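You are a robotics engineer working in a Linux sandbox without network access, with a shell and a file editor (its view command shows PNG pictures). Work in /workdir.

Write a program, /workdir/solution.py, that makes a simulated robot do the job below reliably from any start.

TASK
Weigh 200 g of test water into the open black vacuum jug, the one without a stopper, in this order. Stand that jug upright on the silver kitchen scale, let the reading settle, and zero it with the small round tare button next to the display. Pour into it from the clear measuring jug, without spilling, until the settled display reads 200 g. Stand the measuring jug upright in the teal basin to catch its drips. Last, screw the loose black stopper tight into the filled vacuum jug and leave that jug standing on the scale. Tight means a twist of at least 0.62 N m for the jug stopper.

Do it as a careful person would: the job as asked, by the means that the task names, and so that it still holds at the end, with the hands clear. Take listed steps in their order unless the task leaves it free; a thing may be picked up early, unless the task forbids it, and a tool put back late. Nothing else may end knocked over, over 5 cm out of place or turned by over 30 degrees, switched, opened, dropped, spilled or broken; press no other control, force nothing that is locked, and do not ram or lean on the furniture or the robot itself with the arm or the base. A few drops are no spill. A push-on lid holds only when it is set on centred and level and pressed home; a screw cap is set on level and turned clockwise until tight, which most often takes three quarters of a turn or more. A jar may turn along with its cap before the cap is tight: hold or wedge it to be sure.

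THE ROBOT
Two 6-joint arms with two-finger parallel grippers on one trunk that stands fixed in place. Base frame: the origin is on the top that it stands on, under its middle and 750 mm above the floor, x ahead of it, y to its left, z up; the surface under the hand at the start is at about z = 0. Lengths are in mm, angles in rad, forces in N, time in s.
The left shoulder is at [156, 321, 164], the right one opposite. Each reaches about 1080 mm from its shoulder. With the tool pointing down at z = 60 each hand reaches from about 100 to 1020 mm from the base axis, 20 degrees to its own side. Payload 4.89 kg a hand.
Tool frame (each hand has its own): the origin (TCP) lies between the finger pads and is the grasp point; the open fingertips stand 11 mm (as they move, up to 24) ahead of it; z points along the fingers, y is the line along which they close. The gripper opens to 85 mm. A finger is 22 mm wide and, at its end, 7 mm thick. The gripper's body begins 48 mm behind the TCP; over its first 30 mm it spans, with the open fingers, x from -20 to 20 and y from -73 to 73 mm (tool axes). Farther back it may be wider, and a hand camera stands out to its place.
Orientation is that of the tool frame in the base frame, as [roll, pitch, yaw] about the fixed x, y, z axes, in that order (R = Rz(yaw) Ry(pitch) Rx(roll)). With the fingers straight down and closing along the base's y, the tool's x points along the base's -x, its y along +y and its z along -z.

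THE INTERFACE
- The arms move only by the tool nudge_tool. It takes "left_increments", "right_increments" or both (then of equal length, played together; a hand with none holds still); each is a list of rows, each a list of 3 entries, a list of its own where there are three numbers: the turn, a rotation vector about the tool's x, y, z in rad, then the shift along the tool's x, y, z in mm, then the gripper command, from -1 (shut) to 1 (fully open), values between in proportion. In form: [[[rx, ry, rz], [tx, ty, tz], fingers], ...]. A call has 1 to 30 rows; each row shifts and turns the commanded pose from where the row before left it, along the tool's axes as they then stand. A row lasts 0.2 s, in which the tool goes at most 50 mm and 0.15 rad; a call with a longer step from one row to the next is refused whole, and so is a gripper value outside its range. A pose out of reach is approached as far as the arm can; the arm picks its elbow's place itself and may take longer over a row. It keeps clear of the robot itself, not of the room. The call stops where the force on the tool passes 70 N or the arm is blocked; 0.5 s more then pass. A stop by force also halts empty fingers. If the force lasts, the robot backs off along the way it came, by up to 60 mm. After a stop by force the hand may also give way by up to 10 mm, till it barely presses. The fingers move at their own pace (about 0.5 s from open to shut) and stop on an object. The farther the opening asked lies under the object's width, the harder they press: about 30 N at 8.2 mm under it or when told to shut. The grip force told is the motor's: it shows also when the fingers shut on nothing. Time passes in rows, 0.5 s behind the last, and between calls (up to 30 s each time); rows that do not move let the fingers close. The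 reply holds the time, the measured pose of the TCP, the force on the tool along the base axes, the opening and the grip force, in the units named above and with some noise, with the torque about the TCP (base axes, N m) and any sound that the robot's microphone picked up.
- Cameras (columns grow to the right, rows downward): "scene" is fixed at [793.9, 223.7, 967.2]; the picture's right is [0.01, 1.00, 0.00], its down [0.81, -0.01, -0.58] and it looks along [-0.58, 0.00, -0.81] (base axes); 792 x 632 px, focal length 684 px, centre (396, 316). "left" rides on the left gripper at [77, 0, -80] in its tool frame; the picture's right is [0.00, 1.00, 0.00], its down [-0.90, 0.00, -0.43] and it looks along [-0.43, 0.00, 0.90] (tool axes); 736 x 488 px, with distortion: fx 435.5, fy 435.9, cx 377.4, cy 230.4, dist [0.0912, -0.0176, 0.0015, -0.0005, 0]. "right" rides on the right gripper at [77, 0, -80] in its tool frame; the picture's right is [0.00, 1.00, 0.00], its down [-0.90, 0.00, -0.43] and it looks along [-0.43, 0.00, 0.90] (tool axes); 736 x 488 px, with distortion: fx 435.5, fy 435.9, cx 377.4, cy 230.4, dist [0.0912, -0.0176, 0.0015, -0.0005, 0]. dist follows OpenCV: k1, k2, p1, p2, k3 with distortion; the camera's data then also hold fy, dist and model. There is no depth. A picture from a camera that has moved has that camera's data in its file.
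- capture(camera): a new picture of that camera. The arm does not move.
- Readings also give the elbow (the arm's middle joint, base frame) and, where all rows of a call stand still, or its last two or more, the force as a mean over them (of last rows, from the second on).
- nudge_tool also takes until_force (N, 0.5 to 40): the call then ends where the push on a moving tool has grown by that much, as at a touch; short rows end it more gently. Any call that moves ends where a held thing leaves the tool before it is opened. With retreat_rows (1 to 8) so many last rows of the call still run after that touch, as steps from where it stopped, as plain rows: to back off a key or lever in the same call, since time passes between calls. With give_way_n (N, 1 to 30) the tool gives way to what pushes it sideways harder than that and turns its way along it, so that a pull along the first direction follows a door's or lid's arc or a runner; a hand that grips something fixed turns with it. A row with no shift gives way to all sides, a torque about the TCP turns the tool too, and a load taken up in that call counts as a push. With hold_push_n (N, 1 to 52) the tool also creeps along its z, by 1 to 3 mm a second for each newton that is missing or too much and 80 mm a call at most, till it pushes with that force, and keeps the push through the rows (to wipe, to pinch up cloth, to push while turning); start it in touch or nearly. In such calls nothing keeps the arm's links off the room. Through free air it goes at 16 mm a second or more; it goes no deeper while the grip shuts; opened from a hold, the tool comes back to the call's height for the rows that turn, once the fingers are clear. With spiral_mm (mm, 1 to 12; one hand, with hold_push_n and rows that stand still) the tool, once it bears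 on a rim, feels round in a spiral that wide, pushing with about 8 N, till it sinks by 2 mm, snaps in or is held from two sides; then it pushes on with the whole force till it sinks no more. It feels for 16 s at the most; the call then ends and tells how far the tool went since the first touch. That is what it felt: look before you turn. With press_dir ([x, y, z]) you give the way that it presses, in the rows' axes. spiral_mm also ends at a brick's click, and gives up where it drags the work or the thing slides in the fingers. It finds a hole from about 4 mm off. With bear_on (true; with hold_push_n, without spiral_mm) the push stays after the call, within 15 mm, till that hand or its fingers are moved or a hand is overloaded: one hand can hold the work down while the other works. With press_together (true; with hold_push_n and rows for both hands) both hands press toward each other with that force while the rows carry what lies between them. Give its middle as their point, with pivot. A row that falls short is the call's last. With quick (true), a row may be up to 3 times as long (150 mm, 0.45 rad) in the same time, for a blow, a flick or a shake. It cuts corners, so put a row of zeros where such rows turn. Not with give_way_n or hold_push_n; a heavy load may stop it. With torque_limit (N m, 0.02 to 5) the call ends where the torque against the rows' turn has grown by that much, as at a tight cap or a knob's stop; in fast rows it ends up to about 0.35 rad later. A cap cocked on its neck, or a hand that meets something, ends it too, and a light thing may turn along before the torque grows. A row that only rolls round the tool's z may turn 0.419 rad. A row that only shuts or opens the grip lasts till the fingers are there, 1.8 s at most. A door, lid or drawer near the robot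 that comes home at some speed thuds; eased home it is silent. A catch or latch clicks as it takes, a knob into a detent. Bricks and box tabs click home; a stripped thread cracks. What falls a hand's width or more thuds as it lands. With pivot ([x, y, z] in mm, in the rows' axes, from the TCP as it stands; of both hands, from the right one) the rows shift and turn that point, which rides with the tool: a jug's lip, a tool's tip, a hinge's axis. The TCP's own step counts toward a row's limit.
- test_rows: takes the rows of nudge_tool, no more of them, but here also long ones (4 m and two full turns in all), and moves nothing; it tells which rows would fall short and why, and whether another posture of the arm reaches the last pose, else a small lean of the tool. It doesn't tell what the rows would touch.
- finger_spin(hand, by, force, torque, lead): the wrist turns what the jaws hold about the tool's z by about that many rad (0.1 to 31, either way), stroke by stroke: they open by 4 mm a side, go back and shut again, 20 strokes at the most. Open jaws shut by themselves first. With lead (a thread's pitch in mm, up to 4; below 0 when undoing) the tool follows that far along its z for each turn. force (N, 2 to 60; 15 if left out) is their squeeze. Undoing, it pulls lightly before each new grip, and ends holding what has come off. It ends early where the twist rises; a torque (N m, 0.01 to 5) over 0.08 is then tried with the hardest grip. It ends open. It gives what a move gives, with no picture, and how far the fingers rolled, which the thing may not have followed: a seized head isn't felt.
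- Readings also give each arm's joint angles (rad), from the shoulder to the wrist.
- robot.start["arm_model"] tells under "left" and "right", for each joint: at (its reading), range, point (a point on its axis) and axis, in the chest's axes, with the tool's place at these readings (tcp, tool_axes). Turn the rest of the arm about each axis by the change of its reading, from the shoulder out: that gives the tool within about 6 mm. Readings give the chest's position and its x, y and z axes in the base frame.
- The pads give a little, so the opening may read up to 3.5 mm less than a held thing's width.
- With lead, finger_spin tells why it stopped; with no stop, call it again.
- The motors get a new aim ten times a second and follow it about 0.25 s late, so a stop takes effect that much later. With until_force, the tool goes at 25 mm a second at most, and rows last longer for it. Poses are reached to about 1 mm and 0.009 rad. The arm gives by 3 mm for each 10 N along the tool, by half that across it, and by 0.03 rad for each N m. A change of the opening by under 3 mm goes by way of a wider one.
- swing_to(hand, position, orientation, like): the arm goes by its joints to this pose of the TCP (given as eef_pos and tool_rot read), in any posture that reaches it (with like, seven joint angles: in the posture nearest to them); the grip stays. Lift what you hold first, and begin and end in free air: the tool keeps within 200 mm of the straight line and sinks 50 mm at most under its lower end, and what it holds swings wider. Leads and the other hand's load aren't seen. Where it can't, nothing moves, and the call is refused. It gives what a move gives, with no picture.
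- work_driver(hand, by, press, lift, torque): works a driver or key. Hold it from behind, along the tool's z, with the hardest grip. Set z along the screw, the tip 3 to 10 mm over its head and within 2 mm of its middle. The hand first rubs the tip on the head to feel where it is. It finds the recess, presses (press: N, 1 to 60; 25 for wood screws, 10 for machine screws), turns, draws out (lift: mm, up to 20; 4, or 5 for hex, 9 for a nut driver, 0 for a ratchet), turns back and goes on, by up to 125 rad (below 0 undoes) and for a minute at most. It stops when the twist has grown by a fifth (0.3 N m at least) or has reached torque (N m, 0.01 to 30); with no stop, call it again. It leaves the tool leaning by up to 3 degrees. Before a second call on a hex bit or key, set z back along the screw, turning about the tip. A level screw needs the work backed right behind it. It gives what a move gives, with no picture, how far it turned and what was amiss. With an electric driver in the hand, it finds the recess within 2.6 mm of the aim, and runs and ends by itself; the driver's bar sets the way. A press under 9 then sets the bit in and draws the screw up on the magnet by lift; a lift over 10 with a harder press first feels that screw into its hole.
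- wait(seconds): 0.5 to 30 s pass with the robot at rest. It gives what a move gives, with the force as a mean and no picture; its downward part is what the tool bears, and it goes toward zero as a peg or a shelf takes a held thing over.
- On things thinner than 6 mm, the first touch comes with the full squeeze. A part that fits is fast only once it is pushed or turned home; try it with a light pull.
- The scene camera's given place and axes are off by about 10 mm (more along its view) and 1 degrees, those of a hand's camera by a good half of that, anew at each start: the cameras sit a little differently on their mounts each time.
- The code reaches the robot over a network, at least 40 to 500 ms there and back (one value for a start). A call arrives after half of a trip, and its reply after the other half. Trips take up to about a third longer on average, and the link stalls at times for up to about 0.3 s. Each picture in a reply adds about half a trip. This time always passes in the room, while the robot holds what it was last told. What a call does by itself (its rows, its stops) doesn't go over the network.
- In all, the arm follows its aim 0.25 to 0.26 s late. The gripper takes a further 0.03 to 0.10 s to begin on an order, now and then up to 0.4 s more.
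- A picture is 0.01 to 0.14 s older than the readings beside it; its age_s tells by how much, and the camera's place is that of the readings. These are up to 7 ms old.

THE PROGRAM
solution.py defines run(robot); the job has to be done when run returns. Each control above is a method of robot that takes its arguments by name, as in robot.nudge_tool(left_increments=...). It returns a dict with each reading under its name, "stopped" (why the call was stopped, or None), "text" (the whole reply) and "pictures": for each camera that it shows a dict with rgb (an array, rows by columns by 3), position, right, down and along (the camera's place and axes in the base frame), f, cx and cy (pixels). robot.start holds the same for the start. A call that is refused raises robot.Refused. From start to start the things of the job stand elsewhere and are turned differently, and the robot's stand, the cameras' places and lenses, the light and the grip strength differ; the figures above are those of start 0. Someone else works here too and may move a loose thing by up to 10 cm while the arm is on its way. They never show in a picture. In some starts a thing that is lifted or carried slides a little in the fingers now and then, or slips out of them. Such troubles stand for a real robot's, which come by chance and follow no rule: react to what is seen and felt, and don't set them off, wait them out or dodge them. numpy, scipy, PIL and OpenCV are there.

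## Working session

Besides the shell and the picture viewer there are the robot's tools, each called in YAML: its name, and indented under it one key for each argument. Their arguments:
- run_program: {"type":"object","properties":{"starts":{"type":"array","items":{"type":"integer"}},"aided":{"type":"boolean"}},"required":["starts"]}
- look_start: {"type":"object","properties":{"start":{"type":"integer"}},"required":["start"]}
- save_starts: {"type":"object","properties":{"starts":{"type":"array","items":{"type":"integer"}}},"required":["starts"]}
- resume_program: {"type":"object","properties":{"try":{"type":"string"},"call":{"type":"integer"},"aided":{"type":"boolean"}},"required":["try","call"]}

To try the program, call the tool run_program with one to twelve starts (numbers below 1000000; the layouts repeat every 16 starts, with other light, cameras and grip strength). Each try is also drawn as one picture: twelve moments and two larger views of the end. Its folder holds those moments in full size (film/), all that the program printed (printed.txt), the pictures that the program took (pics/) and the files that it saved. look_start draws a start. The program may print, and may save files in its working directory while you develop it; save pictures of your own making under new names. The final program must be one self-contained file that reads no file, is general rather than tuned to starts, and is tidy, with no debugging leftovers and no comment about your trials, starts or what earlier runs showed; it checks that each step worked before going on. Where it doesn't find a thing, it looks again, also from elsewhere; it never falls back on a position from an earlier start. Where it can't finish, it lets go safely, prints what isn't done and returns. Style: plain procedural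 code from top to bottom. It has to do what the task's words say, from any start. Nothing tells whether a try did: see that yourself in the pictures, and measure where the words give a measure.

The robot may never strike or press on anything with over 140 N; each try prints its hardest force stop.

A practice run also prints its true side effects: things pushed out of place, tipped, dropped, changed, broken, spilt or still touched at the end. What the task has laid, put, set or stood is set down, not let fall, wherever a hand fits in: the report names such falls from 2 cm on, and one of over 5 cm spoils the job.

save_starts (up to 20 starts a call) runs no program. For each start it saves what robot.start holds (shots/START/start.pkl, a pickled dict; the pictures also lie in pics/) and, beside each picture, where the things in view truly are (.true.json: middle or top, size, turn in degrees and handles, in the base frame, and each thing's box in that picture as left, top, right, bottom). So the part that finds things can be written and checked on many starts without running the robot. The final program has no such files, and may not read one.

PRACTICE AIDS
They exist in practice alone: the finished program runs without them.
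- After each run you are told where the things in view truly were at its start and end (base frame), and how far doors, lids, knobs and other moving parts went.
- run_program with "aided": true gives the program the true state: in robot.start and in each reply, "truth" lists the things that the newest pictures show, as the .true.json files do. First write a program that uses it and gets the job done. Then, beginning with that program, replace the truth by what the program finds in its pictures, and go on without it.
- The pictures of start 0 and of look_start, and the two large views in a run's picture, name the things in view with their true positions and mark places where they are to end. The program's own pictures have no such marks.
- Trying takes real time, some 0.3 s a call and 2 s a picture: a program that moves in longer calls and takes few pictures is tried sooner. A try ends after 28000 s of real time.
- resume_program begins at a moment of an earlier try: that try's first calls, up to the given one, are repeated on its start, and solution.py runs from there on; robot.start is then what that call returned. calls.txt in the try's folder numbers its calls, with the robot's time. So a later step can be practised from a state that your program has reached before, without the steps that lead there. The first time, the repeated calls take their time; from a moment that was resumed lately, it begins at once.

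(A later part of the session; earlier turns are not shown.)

```bash
cd /workdir; cat src/b_vision.py
```

```text
# ---------------------------------------------------------------- cameras

def look(hand, settle=0.7):
    """A new picture of a hand's camera, taken once the arm has come to rest."""
    if settle:
        wait(settle)
    picture = bot.robot.capture(camera=hand)["pictures"][hand]
    lens = np.array([[picture["f"], 0, picture["cx"]], [0, picture.get("fy", picture["f"]), picture["cy"]], [0, 0, 1]])
    return SimpleNamespace(hand=hand, rgb=np.ascontiguousarray(picture["rgb"]), given=given_pose(picture), lens=lens,
                           distortion=np.array(picture.get("dist", np.zeros(5)), float), width=width(hand),
                           load=bot.load[hand], edges=None)


def tool_pose(shot):
    return compose(shot.given, inverse(bot.mount[shot.hand]))


def camera(shot):
    return compose(shot.given, bot.correction[shot.hand])


def project(shot, points):
    """Columns and rows at which points show in a picture, and whether they lie within it."""
    x, y, z = np.moveaxis(seen_from(camera(shot), points), -1, 0)
    x, y = x / np.maximum(z, 1), y / np.maximum(z, 1)
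    square = np.minimum(x * x + y * y, 2)
    k1, k2, p1, p2, k3 = shot.distortion
    stretch = 1 + square * (k1 + square * (k2 + square * k3))
    column = (x * stretch + 2 * p1 * x * y + p2 * (square + 2 * x * x)) * shot.lens[0, 0] + shot.lens[0, 2]
    row = (y * stretch + 2 * p2 * x * y + p1 * (square + 2 * y * y)) * shot.lens[1, 1] + shot.lens[1, 2]
    rows, columns = shot.rgb.shape[:2]
    return column, row, (z > 1) & (column > 2) & (row > 2) & (column < columns - 3) & (row < rows - 3)


def sample(shot, image, points):
    """What an image, the size of the picture, holds at a grid of points; zero outside."""
    column, row, inside = project(shot, points)
    return cv2.remap(image, np.where(inside, column, -9).astype(np.float32), row.astype(np.float32), cv2.INTER_LINEAR)


def bench_grid(step):
    x, y = np.meshgrid(np.arange(*BENCH[0], step), np.arange(*BENCH[1], step), indexing="ij")
    return np.stack([x, y, np.zeros(x.shape)], axis=-1)


def bare_bench(shot):
    """Where a picture shows the green of the bench."""
    red, green, blue = cv2.split(cv2.GaussianBlur(shot.rgb.astype(np.float32), (0, 0), 1.5))
    return ((green > 1.1 * red) & (green > 1.06 * blue) & (green > 25)).astype(np.float32)


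def bench_matches(shots, reach, step=1.25, half=18):
    """Pairs of places at which two pictures put the same patch of the bench's grain."""
    grid, plans = bench_grid(step), []
    for shot in shots:
        grey = np.log(cv2.cvtColor(shot.rgb, cv2.COLOR_RGB2GRAY).astype(np.float32) + 10)
        bare = cv2.erode(bare_bench(shot), np.ones((7, 7)))
        around = cv2.GaussianBlur(grey * bare, (0, 0), 5) / (cv2.GaussianBlur(bare, (0, 0), 5) + 1e-3)
        grain = np.clip(cv2.GaussianBlur(grey, (0, 0), 0.8) - around, -0.1, 0.1) * bare
        plans.append((sample(shot, grain, grid), cv2.blur(sample(shot, bare, grid), (2 * half + 1,) * 2) > 0.85))
    wide, matches = half + int(reach / step), []
    for a, b in combinations(range(len(shots)), 2):
        both = (plans[a][1] & plans[b][1])[wide:-wide:12, wide:-wide:12]
        for i, j in np.argwhere(both) * 12 + wide:
            likeness = cv2.matchTemplate(plans[b][0][i - wide:i + wide + 1, j - wide:j + wide + 1],
                                         plans[a][0][i - half:i + half + 1, j - half:j + half + 1], cv2.TM_CCOEFF_NORMED)
            _, best, _, (column, row) = cv2.minMaxLoc(likeness)
            if best > 0.6 and 0 < min(row, column) and max(row, column) < len(likeness) - 1:
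                lines = likeness[row - 1:row + 2, column], likeness[row, column - 1:column + 2]
                fine = [(line[0] - line[2]) / (2 * (line[0] - 2 * line[1] + line[2]) - 1e-9) for line in lines]
                matches.append((a, b, grid[i, j], grid[i, j] + np.r_[np.add((row, column), fine) - wide + half, 0] * step))
    return matches


def calibrate(hand, shots):
    """Find how the camera really sits on the hand: all its pictures must agree about the bench."""
    def on_bench(change, given, rays):
        position = given[0] + given[1] @ change[:3]
        rays = np.einsum("nij,nj->ni", given[1] @ turn(change[3:] / 500), rays)
        return position[:, :2] - rays[:, :2] * position[:, 2:] / rays[:, 2:]

    change = np.zeros(6)
    for reach, scatter in ((26, 1.0), (5, 0.3)):
        matches = bench_matches(shots, reach)
        if len(matches) < 30:
            raise Setback(f"the {hand} camera shows too little to be calibrated")
        ends = []
        for k in (0, 1):
            given = [np.array([shots[match[k]].given[part] for match in matches]) for part in (0, 1)]
            ends.append((given, np.array([seen_from(camera(shots[match[k]]), match[k + 2]) for match in matches])))
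        change = least_squares(lambda c: np.r_[(on_bench(c, *ends[0]) - on_bench(c, *ends[1])).ravel(), c * scatter / 10],
                               change, loss="cauchy", f_scale=scatter).x
        bot.correction[hand] = change[:3], turn(change[3:] / 500)
        if DEBUG: r = np.linalg.norm(on_bench(change, *ends[0]) - on_bench(change, *ends[1]), axis=1); print(hand, len(matches), change, np.percentile(r, [25, 50, 75]))


def viewpoint(hand, target, distance, towards, pitch):
    """The tool's pose at which its camera looks at the target along a heading, pitched down."""
    along = heading(towards) * cos(pitch) - UP * sin(pitch)
    right = heading(towards + pi / 2)
    lens = np.asarray(target, float) - distance * along, np.stack([right, np.cross(along, right), along], axis=1)
    return compose(lens, inverse(bot.mount[hand]))


# ---------------------------------------------------------------- finding things

def edge_field(rgb):
    """For each pixel, how clear an edge it lies on and which way that runs, as a complex number of twice its angle."""
    image = cv2.GaussianBlur(np.log(rgb.astype(np.float32) + 20), (0, 0), 0.9)
    down, across = np.gradient(image, axis=(0, 1))
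    field = blurred(((down - 1j * across) ** 2).sum(axis=2), 1.0)
    strength = np.sqrt(np.abs(field))
    strongest = cv2.blur(cv2.dilate(strength, np.ones((7, 7))), (5, 5))
    return field / (strength + 1e-6) / (strongest + 0.012)


def blurred(field, sigma):
    pair = np.ascontiguousarray(field, np.complex64).view(np.float32).reshape(*field.shape, 2)
    return cv2.GaussianBlur(pair, (0, 0), sigma).view(np.complex64)[..., 0]


def hidden_by_hand(shot):
    """Where the fingers, and a black thing between them, hide the view."""
    half, tip = shot.width / 2, fingertip(shot.width)
    boxes = [((-12, half - 1, -30), (12, half + 10, tip + 1)), ((-14, half + 1, -55), (15, half + 22, tip - 30)),
             ((-20, 0, -70), (20, 75, -42))]
    solids = [block(*box) * (1, side, 1) for box in boxes for side in (-1, 1)]
    if shot.load and shot.load.name != "measure":
        body = np.vstack([ring(radius + 2, height, 12) for radius, height in OUTLINE[shot.load.name]])
        solids.append(carried(shot.load.pose, body))
    mask = np.zeros(shot.rgb.shape[:2], np.uint8)
    for solid in solids:
        column, row, _ = project(shot, carried(tool_pose(shot), solid))
        cv2.fillConvexPoly(mask, cv2.convexHull(np.c_[column, row].astype(np.int32)), 1)
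    return mask > 0


def edges_along(shot, points, tangents, blur):
    """The edges at points of a picture, turned so that those along the tangents are real and positive.

    The blur is in mm at the points. Points out of view give NaN.
    """
    if shot.edges is None:
        shot.edges, shot.hidden = {0: edge_field(shot.rgb)}, hidden_by_hand(shot)
        shot.edges[0][shot.hidden] = 0
    level = int(round(blur * shot.lens[0, 0] / np.abs(camera(shot)[0][2] - points[..., 2]).mean()))
    if level not in shot.edges:
        shot.edges[level] = blurred(shot.edges[0], level)
    column, row, inside = project(shot, points)
    ahead = project(shot, points + tangents)
    way = ahead[0] - column + 1j * (ahead[1] - row)
    pair = cv2.remap(shot.edges[level][..., None].view(np.float32), np.atleast_2d(column).astype(np.float32),
                     np.atleast_2d(row).astype(np.float32), cv2.INTER_LINEAR)
    along = pair.view(np.complex64).reshape(way.shape) * np.conj(way / (np.abs(way) + 1e-9)) ** 2
    inside &= ~shot.hidden[np.where(inside, row, 0).astype(int), np.where(inside, column, 0).astype(int)]
    return np.where(inside, along, np.nan)


def with_tangents(line):
    tangents = np.gradient(line, axis=0)
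    return np.c_[line, tangents / np.linalg.norm(tangents, axis=1, keepdims=True)]


def rounded_box(middle, half_x, half_y, radius, step):
    corners = [np.add(middle, (x * (half_x - radius), y * (half_y - radius), 0)) + radius * heading(k * pi / 2 + a)
               for k, (x, y) in enumerate([(1, 1), (-1, 1), (-1, -1), (1, -1)]) for a in np.linspace(0, pi / 2, 5)]
    return along_line(corners + corners[:1], step)


@cache
def fixed_lines(name):
    """The edges that a thing shows from every side, as points with tangents."""
    lines = [ring(radius, height, min(radius / 4, 5)) for radius, height in RINGS[name]]
    if name == "scale":
        lines += [rounded_box(PLATE, *PLATE_HALVES, 17, 7), rounded_box(DISPLAY, *DISPLAY_HALVES, 0.5, 4)]
    if name == "jug":
        lines += [along_line([(-35, 16 * side, 198), (-46, 13.5 * side, 199), (-60, 6 * side, 200), (-60.5, 0, 200)], 2.5)
                  for side in (-1, 1)]
    if name == "measure":
        rim = lines[0]
        rim[:, :2] *= 1 + 0.185 * np.exp(-(np.arctan2(rim[:, 1:2], -rim[:, :1]) / 0.33) ** 2)
    return np.vstack([with_tangents(line) for line in lines])


def outline(name, eye):
    """The edges that a thing shows to an eye, both in its own frame, as points with tangents."""
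    lines = [fixed_lines(name)]
    if name in HANDLE:
        radius, height, spread, rise = with_tangents(along_line(OUTLINE[name], 6)).T
        bearing = (radius + spread / np.maximum(rise, 0.2) * (eye[2] - height)) / max(np.hypot(*eye[:2]), 1)
        for side in (-1, 1):
            angle = np.arctan2(eye[1], eye[0]) + side * np.arccos(np.clip(bearing, -1, 1))
            wall = np.stack([radius * cos(angle), radius * sin(angle), height, spread * cos(angle), spread * sin(angle), rise], axis=1)
            lines.append(wall[(np.abs(bearing) < 1) & (height < 180)])
        bar = with_tangents(np.insert(along_line(HANDLE[name], 3.5), 1, 0, axis=1))
        across = np.cross(bar[:, 3:], eye - bar[:, :3]) * HANDLE_HALVES[name]
        across *= HANDLE_HALVES[name] / np.linalg.norm(across, axis=1, keepdims=True)
        lines += [np.c_[bar[:, :3] + side * across, bar[:, 3:]] for side in (-1, 1)]
    lines = np.vstack(lines)
    if name == "jug":
        radius, height = along_line(OUTLINE[name], 12).T
        share = (height - lines[:, 2:3]) / (eye[2] - lines[:, 2:3])
        rays = lines[:, None, :2] + share[..., None] * (eye[:2] - lines[:, None, :2])
        lines = lines[~((np.linalg.norm(rays, axis=2) < radius - 1) & (share > 0) & (lines[:, 2:3] < 197)).any(axis=1)]
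    return lines


def likeness(name, shots, pose, blur=0.0):
    """How well the pictures show the edges of a thing in this pose: in sum over what chance gives, and from 0 to 1."""
    marks = []
    for shot in shots:
        lines = outline(name, seen_from(pose, camera(shot)[0]))
        along = edges_along(shot, carried(pose, lines[:, :3]), lines[:, 3:] @ pose[1].T, blur)
        along = along[np.isfinite(along)]
        marks.append(np.maximum(along.real, 0) ** 4 / (np.abs(along) + 1e-6) ** 3)
    marks = np.concatenate(marks)
    return (marks - (0.06 if blur else 0.12)).sum(), marks.sum() / max(len(marks), 0.5 * len(lines))


def polish(name, shots, pose, freedoms):
    """The best fitting pose near the given one. The freedoms are shifts (0 to 2) and turns (3 to 5) in the thing's frame."""
    def changed(amounts):
        twist = np.zeros(6)
        twist[freedoms] = amounts
        return compose(pose, (twist[:3], turn(twist[3:] / 80)))

    amounts = np.zeros(len(freedoms))
    for blur in (2.0, 0.0):
        simplex = amounts + np.vstack([np.zeros(len(freedoms)), np.eye(len(freedoms)) * (blur + 0.8)])
        amounts = minimize(lambda a: -likeness(name, shots, changed(a), blur)[0], amounts, method="Nelder-Mead",
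                           options={"initial_simplex": simplex, "xatol": 0.1 + blur / 5, "fatol": np.inf, "maxfev": 120}).x
    return changed(amounts)


def ring_peaks(name, shots, grid, count):
    """The places of a grid at which the pictures best show a thing's rings."""
    step, votes = grid[1, 0, 0] - grid[0, 0, 0], 0
    for radius, height in RINGS[name][:2]:
        views = np.array([edges_along(shot, grid + height * UP, heading(0), 0.6 * step) for shot in shots])
        plan = np.conj(np.nansum(views, axis=0)) / (np.isfinite(views).sum(axis=0) + 0.5)
        x, y = np.mgrid[-int(radius / step) - 2:int(radius / step) + 3, -int(radius / step) - 2:int(radius / step) + 3] * step
        band = np.maximum(0, 1 - np.abs(np.hypot(x, y) - radius) / step)
        votes = votes + fftconvolve(plan, -band / band.sum() * np.exp(-2j * np.arctan2(y, x)), mode="same").real
    peaks = np.argwhere(votes == cv2.dilate(votes, np.ones((7, 7))))
    return [grid[i, j] for i, j in sorted(peaks, key=lambda peak: -votes[tuple(peak)])[:count]]


def best_place(name, shots, reach=None):
    """Where the pictures best show a thing, within reach of its last place or anywhere on the bench, and how well."""
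    def rough(pose):
        return likeness(name, shots, pose, 3.0)[0]

    last = bot.places.get(name)
    if reach is None:
        spots = ring_peaks(name, shots, bench_grid(2.0), 24 if name == "scale" else 6)
    else:
        span = np.arange(-reach - RINGS[name][0][0], reach + RINGS[name][0][0], 2.0)
        grid = last[:3] + np.stack(np.meshgrid(span, span, [0.0], indexing="ij"), axis=-1)[:, :, 0]
        spots = [spot for spot in ring_peaks(name, shots, grid, 8) if np.linalg.norm(spot - last[:3]) < reach][:4]
    if name not in (*HANDLE, "scale"):
        angles, freedoms = [0.0], [0, 1]
    elif reach is not None and reach <= NEARBY:
        angles, freedoms = last[3] + radians([-12, -6, 0, 6, 12]), [0, 1, 5]
    else:
        angles, freedoms = np.linspace(-pi, pi, 60, endpoint=False), [0, 1, 5]
    guesses = [max((frame(np.r_[spot, angle]) for angle in angles), key=rough) for spot in spots]
    guesses = sorted(guesses, key=rough, reverse=True)[:3] + ([] if reach is None else [frame(last)])
    fits = [polish(name, shots, guess, freedoms) for guess in guesses]
    if DEBUG: bot.fits = [(fit, likeness(name, shots, fit)[1]) for fit in fits]
    best = max(fits, key=lambda pose: likeness(name, shots, pose)[0])
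    return place_of(best), likeness(name, shots, best)[1]


def locate(name, shots, reach=None):
    """Take a thing's place from pictures. Tells whether they show it."""
    place, quality = best_place(name, shots, reach)
    if quality >= GOOD_FIT[name]:
        bot.places[name] = place
    return quality >= GOOD_FIT[name]


def overview(hand, skew=0):
    """Pictures of a hand's half of the bench."""
    shots = []
    for target, towards, pitch in OVERVIEWS[hand]:
        if try_travel(hand, viewpoint(hand, (*target, 0), 560, radians(towards + skew), radians(pitch))):
            shots.append(look(hand))
    return shots


def find(hand, name, sides=(0, 50, -50, 90, 130)):
    """Fix a thing's place from two sides. If it is not about where it was, search the bench for it."""
    height, distance = SIGHT[name]
    for search in (False, True):
        if search and not locate(name, overview(hand, 25)):
            break
        shots = []
        for side in sides:
            target = on_thing(bot.places[name], PAN if name == "scale" else height * UP)
            if try_travel(hand, viewpoint(hand, target, distance, radians(side), radians(66))):
                shots.append(look(hand))
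                if len(shots) > 1 and locate(name, shots[-2:], FAR):
                    return bot.places[name]
        if len(shots) == 1 and locate(name, shots, FAR):
            return bot.places[name]
    raise Setback(f"the {WORDS[name]} is not to be seen")


def confirm(hand, name, tolerance=6.0):
    """Check from where the hand is that a thing still stands at its place, and refine that."""
    before = bot.places[name]
    if not locate(name, [look(hand)], NEARBY):
        raise Setback(f"the {WORDS[name]} is no longer where it was")
    change = bot.places[name] - before
    if np.linalg.norm(change[:2]) > tolerance or abs(wrap(change[3])) > radians(1.5 * tolerance):
        raise Setback(f"the {WORDS[name]} has been moved")
    return bot.places[name]


def check_load(hand, settle=0.7):
    """See how the load lies in the fingers, in which it may have slid. Tells by how far that has changed."""
    load, shot = bot.load[hand], look(hand, settle)
    shot.load = None
    tool = tool_pose(shot)
    guesses = [compose(compose(tool, (np.array([x, 0.0, z]), turn([0, angle, 0]))), load.pose)
               for x in (0, -4, 4, -9, 9) for z in (0, -4, 4, 9) for angle in (0, -0.05, 0.05, -0.11, 0.11, -0.18, 0.18)]
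    guesses = guesses[:1] + sorted(guesses, key=lambda pose: -likeness(load.name, [shot], pose, 2.0)[0])[:3]
    best = max((polish(load.name, [shot], guess, [0, 1, 2, 4]) for guess in guesses),
               key=lambda pose: likeness(load.name, [shot], pose)[0])
    if likeness(load.name, [shot], best)[1] < GOOD_FIT[load.name]:
        raise Setback(f"the {WORDS[load.name]} does not lie in the fingers as it should")
    seen, points = compose(inverse(tool), best), surface(load.name, 20)
    change = np.linalg.norm(carried(seen, points) - carried(load.pose, points), axis=1).max()
    if change > SLIDE_NOTICED:
        load.pose = seen
    return change


# ---------------------------------------------------------------- the display

@cache
def glyphs():
    ink = np.array([[" .+#".index(mark) for mark in row] for row in TYPE], np.float32)
    return np.hsplit(cv2.GaussianBlur(cv2.resize(ink, None, fx=3, fy=3), (0, 0), 1.0), 11)


def read_display(shot):
    """The grams that the display shows in a picture, or None if they cannot be read."""
    grey = -cv2.cvtColor(shot.rgb, cv2.COLOR_RGB2GRAY).astype(np.float32)
    for count, pitch in ((3, 11.0), (2, 11.85), (1, 11.85)):
        middles = [k - (count + 0.6) / 2 for k in range(count)] + [(count + 0.5) / 2]
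        marks = []
        for middle in middles:
            down, right = np.mgrid[-30:31, -22.5:23] * pitch / 30
            points = DISPLAY + np.stack([2 - down, -right - middle * pitch, 0 * down], axis=-1)
            cell = sample(shot, grey, on_thing(bot.places["scale"], points))
            marks.append([cv2.dilate(cv2.matchTemplate(cell, glyph, cv2.TM_CCOEFF_NORMED), np.ones((3, 3))) for glyph in glyphs()])
        marks = np.array(marks).reshape(count + 1, 11, -1)
        marks = marks[:, :, (marks[:-1, :10].max(axis=1).sum(axis=0) + marks[-1, 10]).argmax()]
        ranked = np.sort(marks[:-1, :10], axis=1)
        if DEBUG: bot.ocr.append((count, ranked[:, -1].min(), marks[-1, 10], (ranked[:, -1] - ranked[:, -2]).min()))
        if min(ranked[:, -1].min(), marks[-1, 10]) > 0.65 and (ranked[:, -1] - ranked[:, -2]).min() > 0.025:
            return int("".join(map(str, marks[:-1, :10].argmax(axis=1))))
    return None


def grams_shown():
    """Read the display with the left camera, which has to face it."""
    for _ in range(3):
        shot = look("left", 0)
        grams = read_display(shot)
        if grams is None and locate("scale", [shot], FAR):
            grams = read_display(shot)
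        if grams is not None:
            return grams
        wait(0.5)
    raise Setback("the display cannot be read")


def settled_grams():
    """The reading once it has stood still for two seconds."""
    readings = [grams_shown()]
    while len(readings) < 3 or len(set(readings[-3:])) > 1:
        if len(readings) > 12:
            return int(np.median(readings[-5:]))
        wait(0.8)
        readings.append(grams_shown())
    return readings[-1]


def face_display(other=None):
    """Bring the left camera to where it sees the display past the jug."""
    scale, room = bot.places["scale"], obstacles()
    options = [viewpoint("left", on_thing(scale, DISPLAY), distance, scale[3] + radians(towards), radians(pitch))
               for distance in (330, 380, 440) for towards, pitch in
               [(-60, 65), (-75, 60), (-45, 68), (-85, 55), (-30, 72), (-60, 75), (0, 75), (-90, 75)]]
    travel("left", roomiest(options, lambda pose: room_at("left", [pose], room, other=other)))
    if not locate("scale", [look("left")], FAR):
        raise Setback("the scale is not in sight")
```

```bash
cd /workdir; cat src/c_job.py
```

```text
# ---------------------------------------------------------------- taking and setting down

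def load_at(name, grasp, place):
    """A thing as the load of a hand that grasps it at its place."""
    return SimpleNamespace(name=name, pose=compose(inverse(grasp), frame(place)))


def holding(load, pose):
    """The tool's pose that brings its load into a pose."""
    return compose(pose, inverse(load.pose))


def close_in(hand, pose):
    """The last stretch towards a thing, on which nothing may be touched."""
    if feel(hand, pose, 6, 8):
        raise Setback(f"the {hand} fingers met something on their way")
    trim(hand, pose)


def grip(hand, name, narrowest, widest):
    if not narrowest < set_fingers(hand, SHUT) < widest:
        raise Setback(f"the fingers did not get hold of the {WORDS[name]}")


def release(hand, distance=70.0):
    """Open the fingers and draw them back."""
    bot.load[hand] = None
    set_fingers(hand, OPEN if width(hand) > 40 else HANDLE_OPENING)
    move(hand, backed_off(bot.aim[hand], distance), speed=25)


def set_down(hand, place):
    """Lower the load from over its place until that bears it, and let go."""
    load = bot.load[hand]
    goal = holding(load, frame(place))
    trim(hand, (np.r_[goal[0][:2], bot.aim[hand][0][2]], goal[1]))
    touched = feel(hand, raised(goal, 10), 5.5, 8) or feel(hand, raised(goal, -12), 5.5, 2)
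    if not touched or measured(hand)[0][2] - goal[0][2] > 12:
        move(hand, raised(bot.aim[hand], 20), speed=10)
        raise Setback(f"the {WORDS[load.name]} did not come to stand where it should")
    bot.places[load.name] = place
    release(hand)


def clear_hands():
    """Put back whatever the hands carry, let go and withdraw."""
    for hand in sorted(REST, key=lambda hand: bool(bot.load[hand])):
        try:
            wait(0.5)
            bot.aim[hand], load = measured(hand), bot.load[hand]
            if load and width(hand) > 5:
                above = raised(holding(load, frame(bot.places[load.name])), 35)
                if np.linalg.norm(above[0][:2] - bot.aim[hand][0][:2]) > 15:
                    travel(hand, above, least=-15.0, **CARRYING)
                set_down(hand, bot.places[load.name])
            elif bot.aim[hand][0][2] < 260:
                release(hand)
            bot.load[hand] = None
            set_fingers(hand, OPEN)
            travel(hand, (REST[hand], tool_axes(pi)), least=-15.0)
        except (Setback, bot.robot.Refused) as trouble:
            print(f"The {hand} hand could not withdraw: {trouble}.")


# ---------------------------------------------------------------- finding everything

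def survey():
    """Look the bench over with both hands, calibrate their cameras on it and find the things."""
    for hand in REST:
        get_ready(hand)
    shots = []
    for skew in (0, 25):
        for hand in ("right", "left"):
            shots += overview(hand, skew)
            rest(hand)
            calibrate(hand, [shot for shot in shots if shot.hand == hand])
        missing = [name for name in WORDS if not locate(name, shots) and name != "stack"]
        if not missing:
            return
    raise Setback(f"the {WORDS[missing[0]]} is not to be seen")


# ---------------------------------------------------------------- the vacuum jug onto the scale

def jug_grips():
    """Poses, in the jug's frame, that take it by the collar with the fingers clear of spout and handle."""
    collar = (JUG_TOP + 0.5) * UP
    yield from ((collar, tool_axes(side)) for side in (pi, 0.0))
    for lean, skew, end in product(radians([12, 20]), radians([0, -35, 35]), (pi, 0.0)):
        yield from ((collar, tool_axes(side + skew, lean, end + skew)) for side in (pi, 0.0))


def jug_way(grasp, load, goal, lift, aside, laps, turn_first):
    """A way that carries the jug low over the bench to above its goal."""
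    first, last = (raised(pose, lift - compose(pose, load.pose)[0][2]) for pose in (grasp, holding(load, frame(goal))))
    across = np.cross(UP, last[0] - first[0]) / max(np.linalg.norm(last[0] - first[0]), 1.0)
    middle = [((first[0] + last[0]) / 2 + aside * across, (first, last)[turn_first][1])] if turn_first is not None else []
    return route([first, *middle, last], laps, speed=25)


def plan_jug_move(hand, jug, goal):
    """The grip on the jug, the goal for it and the kind of way there that leave most room."""
    room, carry_room = obstacles(["jug"]), obstacles(["jug", "scale"])
    points = on_thing(jug, surface("jug"))
    body = cKDTree(points[points[:, 2] < jug[2] + 180])

    def room_for(relative, place):
        reach = [raised(compose(frame(place), relative), height) for height in (50, 25, 0)]
        return min(room_at(hand, reach, room), room_at(hand, reach, body) + 8 if place is jug else np.inf)

    def rate(plan):
        relative, end, kind, fixed = plan
        grasp = compose(frame(jug), relative)
        load = load_at("jug", grasp, jug)
        return min(fixed, room_at(hand, jug_way(grasp, load, end, *kind)[::2], carry_room, load))

    goals = [goal + (0, 0, 0, angle) for angle in radians([0, -12, 12])]
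    ends = [(relative, end, min(room_for(relative, jug), room_for(relative, end))) for relative in jug_grips() for end in goals]
    ends = sorted(ends, key=lambda entry: -min(entry[2], 15))[:12]
    kinds = [(lift, aside, laps, turn_first) for lift in (PAN[2] + 12, 75) for laps in (0, 1)
             for aside, turn_first in [(0, None), *product((0, 60, -60, 110, -110), (0, 1))]]
    return roomiest(((relative, end, kind, fixed) for kind in kinds for relative, end, fixed in ends), rate,
                    min(12.0, ends[0][2]))[:3]


def jug_goal():
    """The middle of the pan, a little away from the tare button, with the handle pointing ahead."""
    return np.r_[on_thing(bot.places["scale"], PAN + (5, 3, 0)), 0.0]


def stands_on_pan():
    off = bot.places["jug"] - jug_goal()
    return abs(off[2]) < 1 and np.linalg.norm(off[:2]) < 14 and abs(wrap(off[3])) < radians(22)


def stand_jug_on_scale():
    hand = "left"
    set_fingers(hand, OPEN)
    find(hand, "scale")
    jug = find(hand, "jug")
    if stands_on_pan():
        return
    relative, goal, kind = plan_jug_move(hand, jug, jug_goal())
    travel(hand, raised(compose(frame(jug), relative), 50))
    jug = confirm(hand, "jug")
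    grasp = compose(frame(jug), relative)
    trim(hand, raised(grasp, 50))
    close_in(hand, grasp)
    grip(hand, "jug", 75, 82)
    bot.load[hand] = load_at("jug", grasp, jug)
    way = jug_way(grasp, bot.load[hand], goal, *kind)
    move(hand, way[0], speed=12)
    if weight(hand) < 2:
        raise Setback("the vacuum jug did not come up")
    go(hand, way)
    confirm(hand, "scale", 8)
    set_down(hand, goal)
    confirm(hand, "jug", 10)
    if not stands_on_pan():
        raise Setback("the vacuum jug does not stand in the middle of the scale")


# ---------------------------------------------------------------- the tare button

def tare_press(away, lean, lean_to, skew):
    """The pose in which the shut fingers just touch the button, leaning away from the jug."""
    tip = on_thing(bot.places["scale"], BUTTON) - 5.5 * heading(away + lean_to)
    return backed_off((tip, tool_axes(away + skew, lean, away + lean_to)), fingertip(SHUT))


def zero_scale():
    hand = "left"
    face_display()
    if not bot.tare_pressed and settled_grams() < 100:
        raise Setback("the scale does not bear the vacuum jug")
    set_fingers(hand, SHUT)
    away = np.arctan2(*(bot.places["scale"] - bot.places["jug"])[1::-1])
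    room = obstacles(["scale"])
    options = list(product(radians([12, 9, 15]), radians([0, 25, 50, 75, -20]), radians([-20, 0, 20, -40])))
    manner = roomiest(options, lambda option: room_at(hand, [backed_off(tare_press(away, *option), distance)
                                                             for distance in (230, 170, 120, 80, 40, 0)], room))
    travel(hand, backed_off(tare_press(away, *manner), 230))
    move(hand, backed_off(tare_press(away, *manner), 40), speed=30)
    confirm(hand, "scale")
    press = tare_press(away, *manner)
    trim(hand, backed_off(press, 40))
    close_in(hand, backed_off(press, 8))
    wait(1.5)
    bot.tare_pressed = True
    feel(hand, backed_off(press, -8), 5, 1.5)
    move(hand, backed_off(press, 230), speed=30)
    set_fingers(hand, OPEN)
    face_display()
    if settled_grams() != 0:
        raise Setback("the display does not show zero")


# ---------------------------------------------------------------- pouring

def measure_grasp(measure):
    """The pads on the handle's top bar and the fingertips against the wall, which keeps the jug from sagging."""
    return on_thing(measure, (77, 0, 122)), tool_axes(measure[3] + pi, radians(35), measure[3])


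def measure_pinch(measure):
    """The pads on the handle's top bar and the wrist over the jug, so that the arm hardly moves as the jug turns."""
    return on_thing(measure, (86, 0, 133)), tool_axes(measure[3] + pi, radians(20), measure[3] + pi)


def find_measure():
    facing = np.degrees(bot.places["measure"][3]) + 180
    sides = (facing + side for side in (-110, -60, 0, 60, 110, 180))
    return find("right", "measure", sorted(sides, key=lambda side: -cos(radians(side))))


def turn_measure():
    """If the arm has no room behind the handle, slide the measuring jug round where it stands."""
    hand = "right"
    measure, room = bot.places["measure"], obstacles(["measure"])

    def arc(start, angle):
        shares = (1 - cos(np.linspace(0, pi, int(abs(angle) / 0.035) + 2))) / 2
        return [raised(measure_pinch(start + (0, 0, 0, share * angle)), 1) for share in shares]

    def rate(angle):
        grasp = measure_grasp(measure + (0, 0, 0, angle))
        return min(room_at(hand, [backed_off(grasp, 75), grasp, raised(grasp, 130)], room),
                   room_at(hand, arc(measure, angle)[::4], room, load_at("measure", measure_pinch(measure), measure))
                   if angle else np.inf)

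    angle = roomiest(radians([0, 30, -30, 50, -50, 70, -70, 90, -90, 110, -110]), rate, 12)
    if angle:
        travel(hand, raised(measure_pinch(measure), 90))
        measure = confirm(hand, "measure")
        trim(hand, raised(measure_pinch(measure), 40))
        close_in(hand, measure_pinch(measure))
        grip(hand, "measure", 18, 25)
        go(hand, arc(measure, angle))
        bot.places["measure"] = measure + (0, 0, 0, angle)
        release(hand)


def take_measure():
    hand = "right"
    travel(hand, backed_off(measure_grasp(bot.places["measure"]), 75))
    grasp = measure_grasp(confirm(hand, "measure"))
    trim(hand, backed_off(grasp, 75))
    close_in(hand, backed_off(grasp, 12))
    measure = confirm(hand, "measure", 4)
    grasp = measure_grasp(measure)
    set_fingers(hand, 30)
    move(hand, (grasp[0] - 3 * heading(measure[3]), grasp[1]), speed=4)
    grip(hand, "measure", 18, 25)
    bot.load[hand] = load_at("measure", grasp, measure)
    move(hand, raised(bot.aim[hand], 18), speed=5)
    if weight(hand) < 1.5:
        raise Setback("the measuring jug did not come up")
    if check_load(hand) > 20:
        raise Setback("the measuring jug hangs askew in the fingers")


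def pouring_pose(load, towards, tilt):
    """The tool's pose for a tilt of the measuring jug, in degrees. The lip comes over the mouth before water can flow."""
    ahead = np.interp(tilt, [0, 25, 45], [-100, -52, 4])
    above = np.interp(tilt, [0, 45, 52, 60, 70], [75, 42, 30, 22, 16])
    lip = bot.places["jug"][:3] + (JUG_TOP + above) * UP + ahead * heading(towards)
    rotation = turn(heading(towards + pi / 2) * radians(tilt)) @ turn(UP * (towards + pi))
    return holding(load, (lip - rotation @ MEASURE_LIP, rotation))


def tip(towards, start, end, degrees_a_row):
    """Ease the measuring jug from one tilt to another."""
    shares = (1 - cos(np.linspace(0, pi, int(1.6 * abs(end - start) / degrees_a_row) + 2)[1:])) / 2
    bot.tilt = end
    go("right", [pouring_pose(bot.load["right"], towards, start + share * (end - start)) for share in shares])


def re_aim(towards):
    """If the measuring jug has slid in the fingers, bring its lip back over the mouth. Tells whether it had."""
    slid = check_load("right", 0) > SLIDE_NOTICED
    if slid:
        bot.tilt = max(DRY_TILT, bot.tilt - 4)
        move("right", pouring_pose(bot.load["right"], towards, bot.tilt), speed=6, spin_speed=0.03)
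    return slid


def flow_until_slow(grams):
    """Watch the display until the water has nearly stopped, or the target is all but reached."""
    for _ in range(8):
        wait(0.6)
        before, grams = grams, grams_shown()
        missing = TARGET_GRAMS - grams
        if missing <= 1 or grams - before <= missing / 10:
            break
    return grams


def dose(towards, grams):
    """Tip further in steps that shrink with what is missing, and tip back when the display is at the target."""
    for _ in range(80):
        missing = TARGET_GRAMS - grams
        if missing <= 1:
            flowing = bot.tilt
            tip(towards, flowing, flowing - 3, 0.8)
            grams = settled_grams()
            if grams >= TARGET_GRAMS - 1:
                return grams
            tip(towards, bot.tilt, flowing - 0.3, 0.25)
        elif bot.tilt > 85:
            break
        elif not re_aim(towards):
            tip(towards, bot.tilt, bot.tilt + np.clip(0.6 * missing / GRAMS_A_DEGREE, 0.07, 2.5), 0.6)
        grams = flow_until_slow(grams)
    raise Setback(f"the display does not rise above {grams} g")


def pour():
    hand = "right"
    rest("left")
    set_fingers(hand, HANDLE_OPENING)
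    find_measure()
    turn_measure()
    measure, tilts = bot.places["measure"], np.arange(READY_TILT, 76, 5)
    load, room = load_at("measure", measure_grasp(measure), measure), obstacles(["measure"])
    towards = roomiest(radians([90, 105, 75, 120, 60]),
                       lambda a: room_at(hand, [pouring_pose(load, a, tilt) for tilt in tilts], room, load, NOTHING), 10)
    face_display(np.vstack([taken_up(hand, [pouring_pose(load, towards, tilt) for tilt in tilts[::3]], load),
                            taken_up(hand, [raised(measure_grasp(measure), height) for height in (0, 130)])]))
    grams = settled_grams()
    if grams >= TARGET_GRAMS - 1:
        return
    take_measure()
    move(hand, raised(bot.aim[hand], 130), speed=20)
    travel(hand, pouring_pose(bot.load[hand], towards, READY_TILT), **CARRYING)
    check_load(hand)
    confirm("left", "scale")
    confirm("left", "jug")
    trim(hand, pouring_pose(bot.load[hand], towards, READY_TILT))
    try:
        tip(towards, READY_TILT, DRY_TILT, 2.6)
        trim(hand, bot.aim[hand])
        grams = dose(towards, grams)
    finally:
        if width(hand) > 5:
            tip(towards, bot.tilt, min(bot.tilt, DRY_TILT), 2.0)
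            tip(towards, bot.tilt, READY_TILT, 2.6)
    if grams > TARGET_GRAMS + 1:
        print(f"The display reads {grams} g, more than was asked.")


# ---------------------------------------------------------------- the measuring jug into the basin

def place_in_basin(angle):
    return np.r_[bot.places["basin"][:3] + BASIN_FLOOR * UP - 12 * heading(angle), angle]


def stand_measure_in_basin():
    hand = "right"
    if not bot.load[hand]:
        find(hand, "basin")
        if np.linalg.norm((find_measure() - bot.places["basin"])[:2]) < 30:
            return
        set_fingers(hand, HANDLE_OPENING)
        turn_measure()
        take_measure()
        move(hand, raised(bot.aim[hand], 80), speed=20)
    load, room = bot.load[hand], obstacles(["basin"])
    for _ in range(TRIES):
        basin = bot.places["basin"]
        angle = roomiest(radians([-90, -70, -110, -50, -130, -30]), lambda a: room_at(
            hand, [raised(holding(load, frame(place_in_basin(a))), height) for height in (70, 35, 0)], room))
        travel(hand, raised(holding(load, frame(place_in_basin(angle))), 70), **CARRYING)
        if not locate("basin", [look(hand)], FAR):
            raise Setback("the basin is no longer where it was")
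        if np.linalg.norm(bot.places["basin"] - basin) < 8:
            break
    check_load(hand, 0)
    set_down(hand, place_in_basin(angle))
    measure = confirm(hand, "measure", 12)
    if np.linalg.norm((measure - bot.places["basin"])[:2]) > 30:
        raise Setback("the measuring jug does not stand in the basin")


# ---------------------------------------------------------------- the stopper

def stopper_grasp(place):
    """The grasp on the stopper's rim, with the camera on the side to which the place is headed."""
    return place[:3] + STOPPER_GRIP * UP, tool_axes(place[3])


def in_mouth(side, depth):
    """The stopper's place when it is so deep in the jug's mouth."""
    return np.r_[bot.places["jug"][:3] + (JUG_TOP - depth) * UP, side]


def stopper_depth(hand):
    return bot.places["jug"][2] + JUG_TOP - compose(measured(hand), bot.load[hand].pose)[0][2]


def take_stopper():
    hand = "right"
    stopper = find(hand, "stopper", (0, 50, -50, 90, -90))
    room = obstacles(["stopper"])
    side = roomiest(radians([180, 210, 150, 240, 120, 270, 90, 60, 300]), lambda a: room_at(
        hand, [raised(stopper_grasp(np.r_[stopper[:3], a]), height) for height in (240, 180, 120, 60, 30, 0)], room))
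    travel(hand, raised(stopper_grasp(np.r_[stopper[:3], side]), 240))
    move(hand, raised(bot.aim[hand], -190))
    stopper = np.r_[confirm(hand, "stopper")[:3], side]
    grasp = stopper_grasp(stopper)
    trim(hand, raised(grasp, 50))
    close_in(hand, grasp)
    grip(hand, "stopper", 67, 74)
    bot.places["stopper"], bot.load[hand] = stopper, load_at("stopper", grasp, stopper)
    move(hand, raised(grasp, 15), speed=8)
    if check_load(hand) > 6:
        raise Setback("the stopper lies askew in the fingers")
    move(hand, raised(grasp, 240), speed=30)


def insert_stopper():
    """Set the stopper level into the mouth, down onto the thread."""
    hand = "right"
    rest("left")
    set_fingers(hand, OPEN)
    find(hand, "jug", (90, 130, 45, 0, 180))
    take_stopper()
    load, room = bot.load[hand], obstacles(["jug"])

    def at_depth(side, depth):
        return holding(load, frame(in_mouth(side, depth)))

    side = roomiest(radians([270, 240, 300, 210, 180]), lambda a: room_at(hand, [at_depth(a, -50), at_depth(a, 12)], room))
    travel(hand, at_depth(side, -50))
    for _ in range(TRIES):
        confirm(hand, "jug")
        if check_load(hand, 0) > 6:
            raise Setback("the stopper has slid in the fingers")
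        move(hand, at_depth(side, -6), speed=15)
        trim(hand, at_depth(side, -6), 0.5)
        if feel(hand, at_depth(side, 20), 6, 1.5) and stopper_depth(hand) > 7:
            bot.places["stopper"] = in_mouth(side, stopper_depth(hand))
            release(hand, 50)
            return
        move(hand, at_depth(side, -50), speed=15)
    raise Setback("the stopper does not go into the mouth")


def hold_handle(other):
    """The right hand keeps the vacuum jug from turning."""
    hand = "right"
    jug, room = bot.places["jug"], obstacles(["jug"])
    options = [(on_thing(jug, (95, 0, 152)), tool_axes(jug[3], radians(lean), jug[3])) for lean in (40, 46, 34, 52)]
    grasp = roomiest(options, lambda pose: room_at(hand, [backed_off(pose, d) for d in (70, 35, 0)], room, other=other))
    travel(hand, backed_off(grasp, 70))
    set_fingers(hand, HANDLE_OPENING)
    trim(hand, backed_off(grasp, 70))
    close_in(hand, grasp)
    grip(hand, "jug", 12, 30)


def twist():
    """The torque with which the stopper resists being turned clockwise."""
    return float(reading("left", "torque")[2])


def screw_stroke(angle):
    """Turn the stopper clockwise under a light push. Tells whether it has come tight."""
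    hand, tight = "left", False
    for _ in range(int(angle / 0.64)):
        position, rotation = bot.aim[hand]
        axis = compose(bot.aim[hand], bot.load[hand].pose)[0]
        poses = [(axis + spin @ (position - axis), spin @ rotation) for spin in (turn(-0.064 * k * UP) for k in range(1, 11))]
        why = follow(hand, poses, hold_push_n=SCREW_PUSH, torque_limit=max(0.1, FINAL_TORQUE - max(twist(), 0)))
        if why and "torque" not in why:
            raise Setback(f"the stopper could not be turned ({why})")
        tight = bool(why) or twist() > FINAL_TORQUE - 0.1
        if tight:
            break
    return tight


def screw_stopper_tight():
    hand = "left"
    set_fingers(hand, OPEN)
    room, last = obstacles(["jug", "stopper"]), bot.places["jug"][3] + radians(60)
    depth = in_mouth(0, 0)[2] - bot.places["stopper"][2]

    def stroke(first):
        return [stopper_grasp(in_mouth(side, depth)) for side in np.linspace(first, last, 12)]

    first = roomiest(last + radians([230, 195, 160, 120]), lambda a: room_at(hand, stroke(a), room, other=NOTHING), 10)
    rest("right")
    travel(hand, raised(stopper_grasp(in_mouth(first, depth)), 50))
    hold_handle(taken_up(hand, stroke(first)))
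    confirm(hand, "jug")
    for _ in range(5):
        close_in(hand, stopper_grasp(in_mouth(first, depth)))
        grip(hand, "stopper", 67, 74)
        bot.load[hand] = load_at("stopper", bot.aim[hand], in_mouth(first, depth))
        try:
            tight = screw_stroke(first - last)
            depth = stopper_depth(hand)
        finally:
            bot.places["stopper"] = in_mouth(first, depth)
            move(hand, raised(bot.aim[hand], 0.3 * SCREW_PUSH))
            release(hand, 20)
        if tight:
            break
        side = place_of(bot.aim[hand])[3]
        go(hand, [(bot.aim[hand][0], tool_axes(a)) for a in np.linspace(first - (first - side) % (2 * pi), first, 30)])
    else:
        raise Setback("the stopper does not come tight")
    if depth < 13:
        raise Setback("the stopper is stuck before it is home")
    release("right")
    move(hand, raised(bot.aim[hand], 60))
    rest("right")
    confirm(hand, "jug", 10)
    move(hand, raised(bot.aim[hand], 120))


# ---------------------------------------------------------------- the job

STEPS = [
    ("find the things", survey),
    ("stand the vacuum jug on the scale", stand_jug_on_scale),
    ("zero the scale", zero_scale),
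    (f"pour {TARGET_GRAMS} g of water", pour),
    ("stand the measuring jug in the basin", stand_measure_in_basin),
    ("set the stopper into the vacuum jug", insert_stopper),
    ("screw the stopper tight", screw_stopper_tight),
]


def run(robot):
    connect(robot)
    for number, (words, step) in enumerate(STEPS):
        for _ in range(TRIES):
            try:
                step()
                break
            except (Setback, robot.Refused) as trouble:
                print(f"Trying to {words}: {trouble}.")
                clear_hands()
        else:
            print("Not done: " + "; ".join(words for words, _ in STEPS[number:]) + ".")
            return
    print("The job is done.")
```

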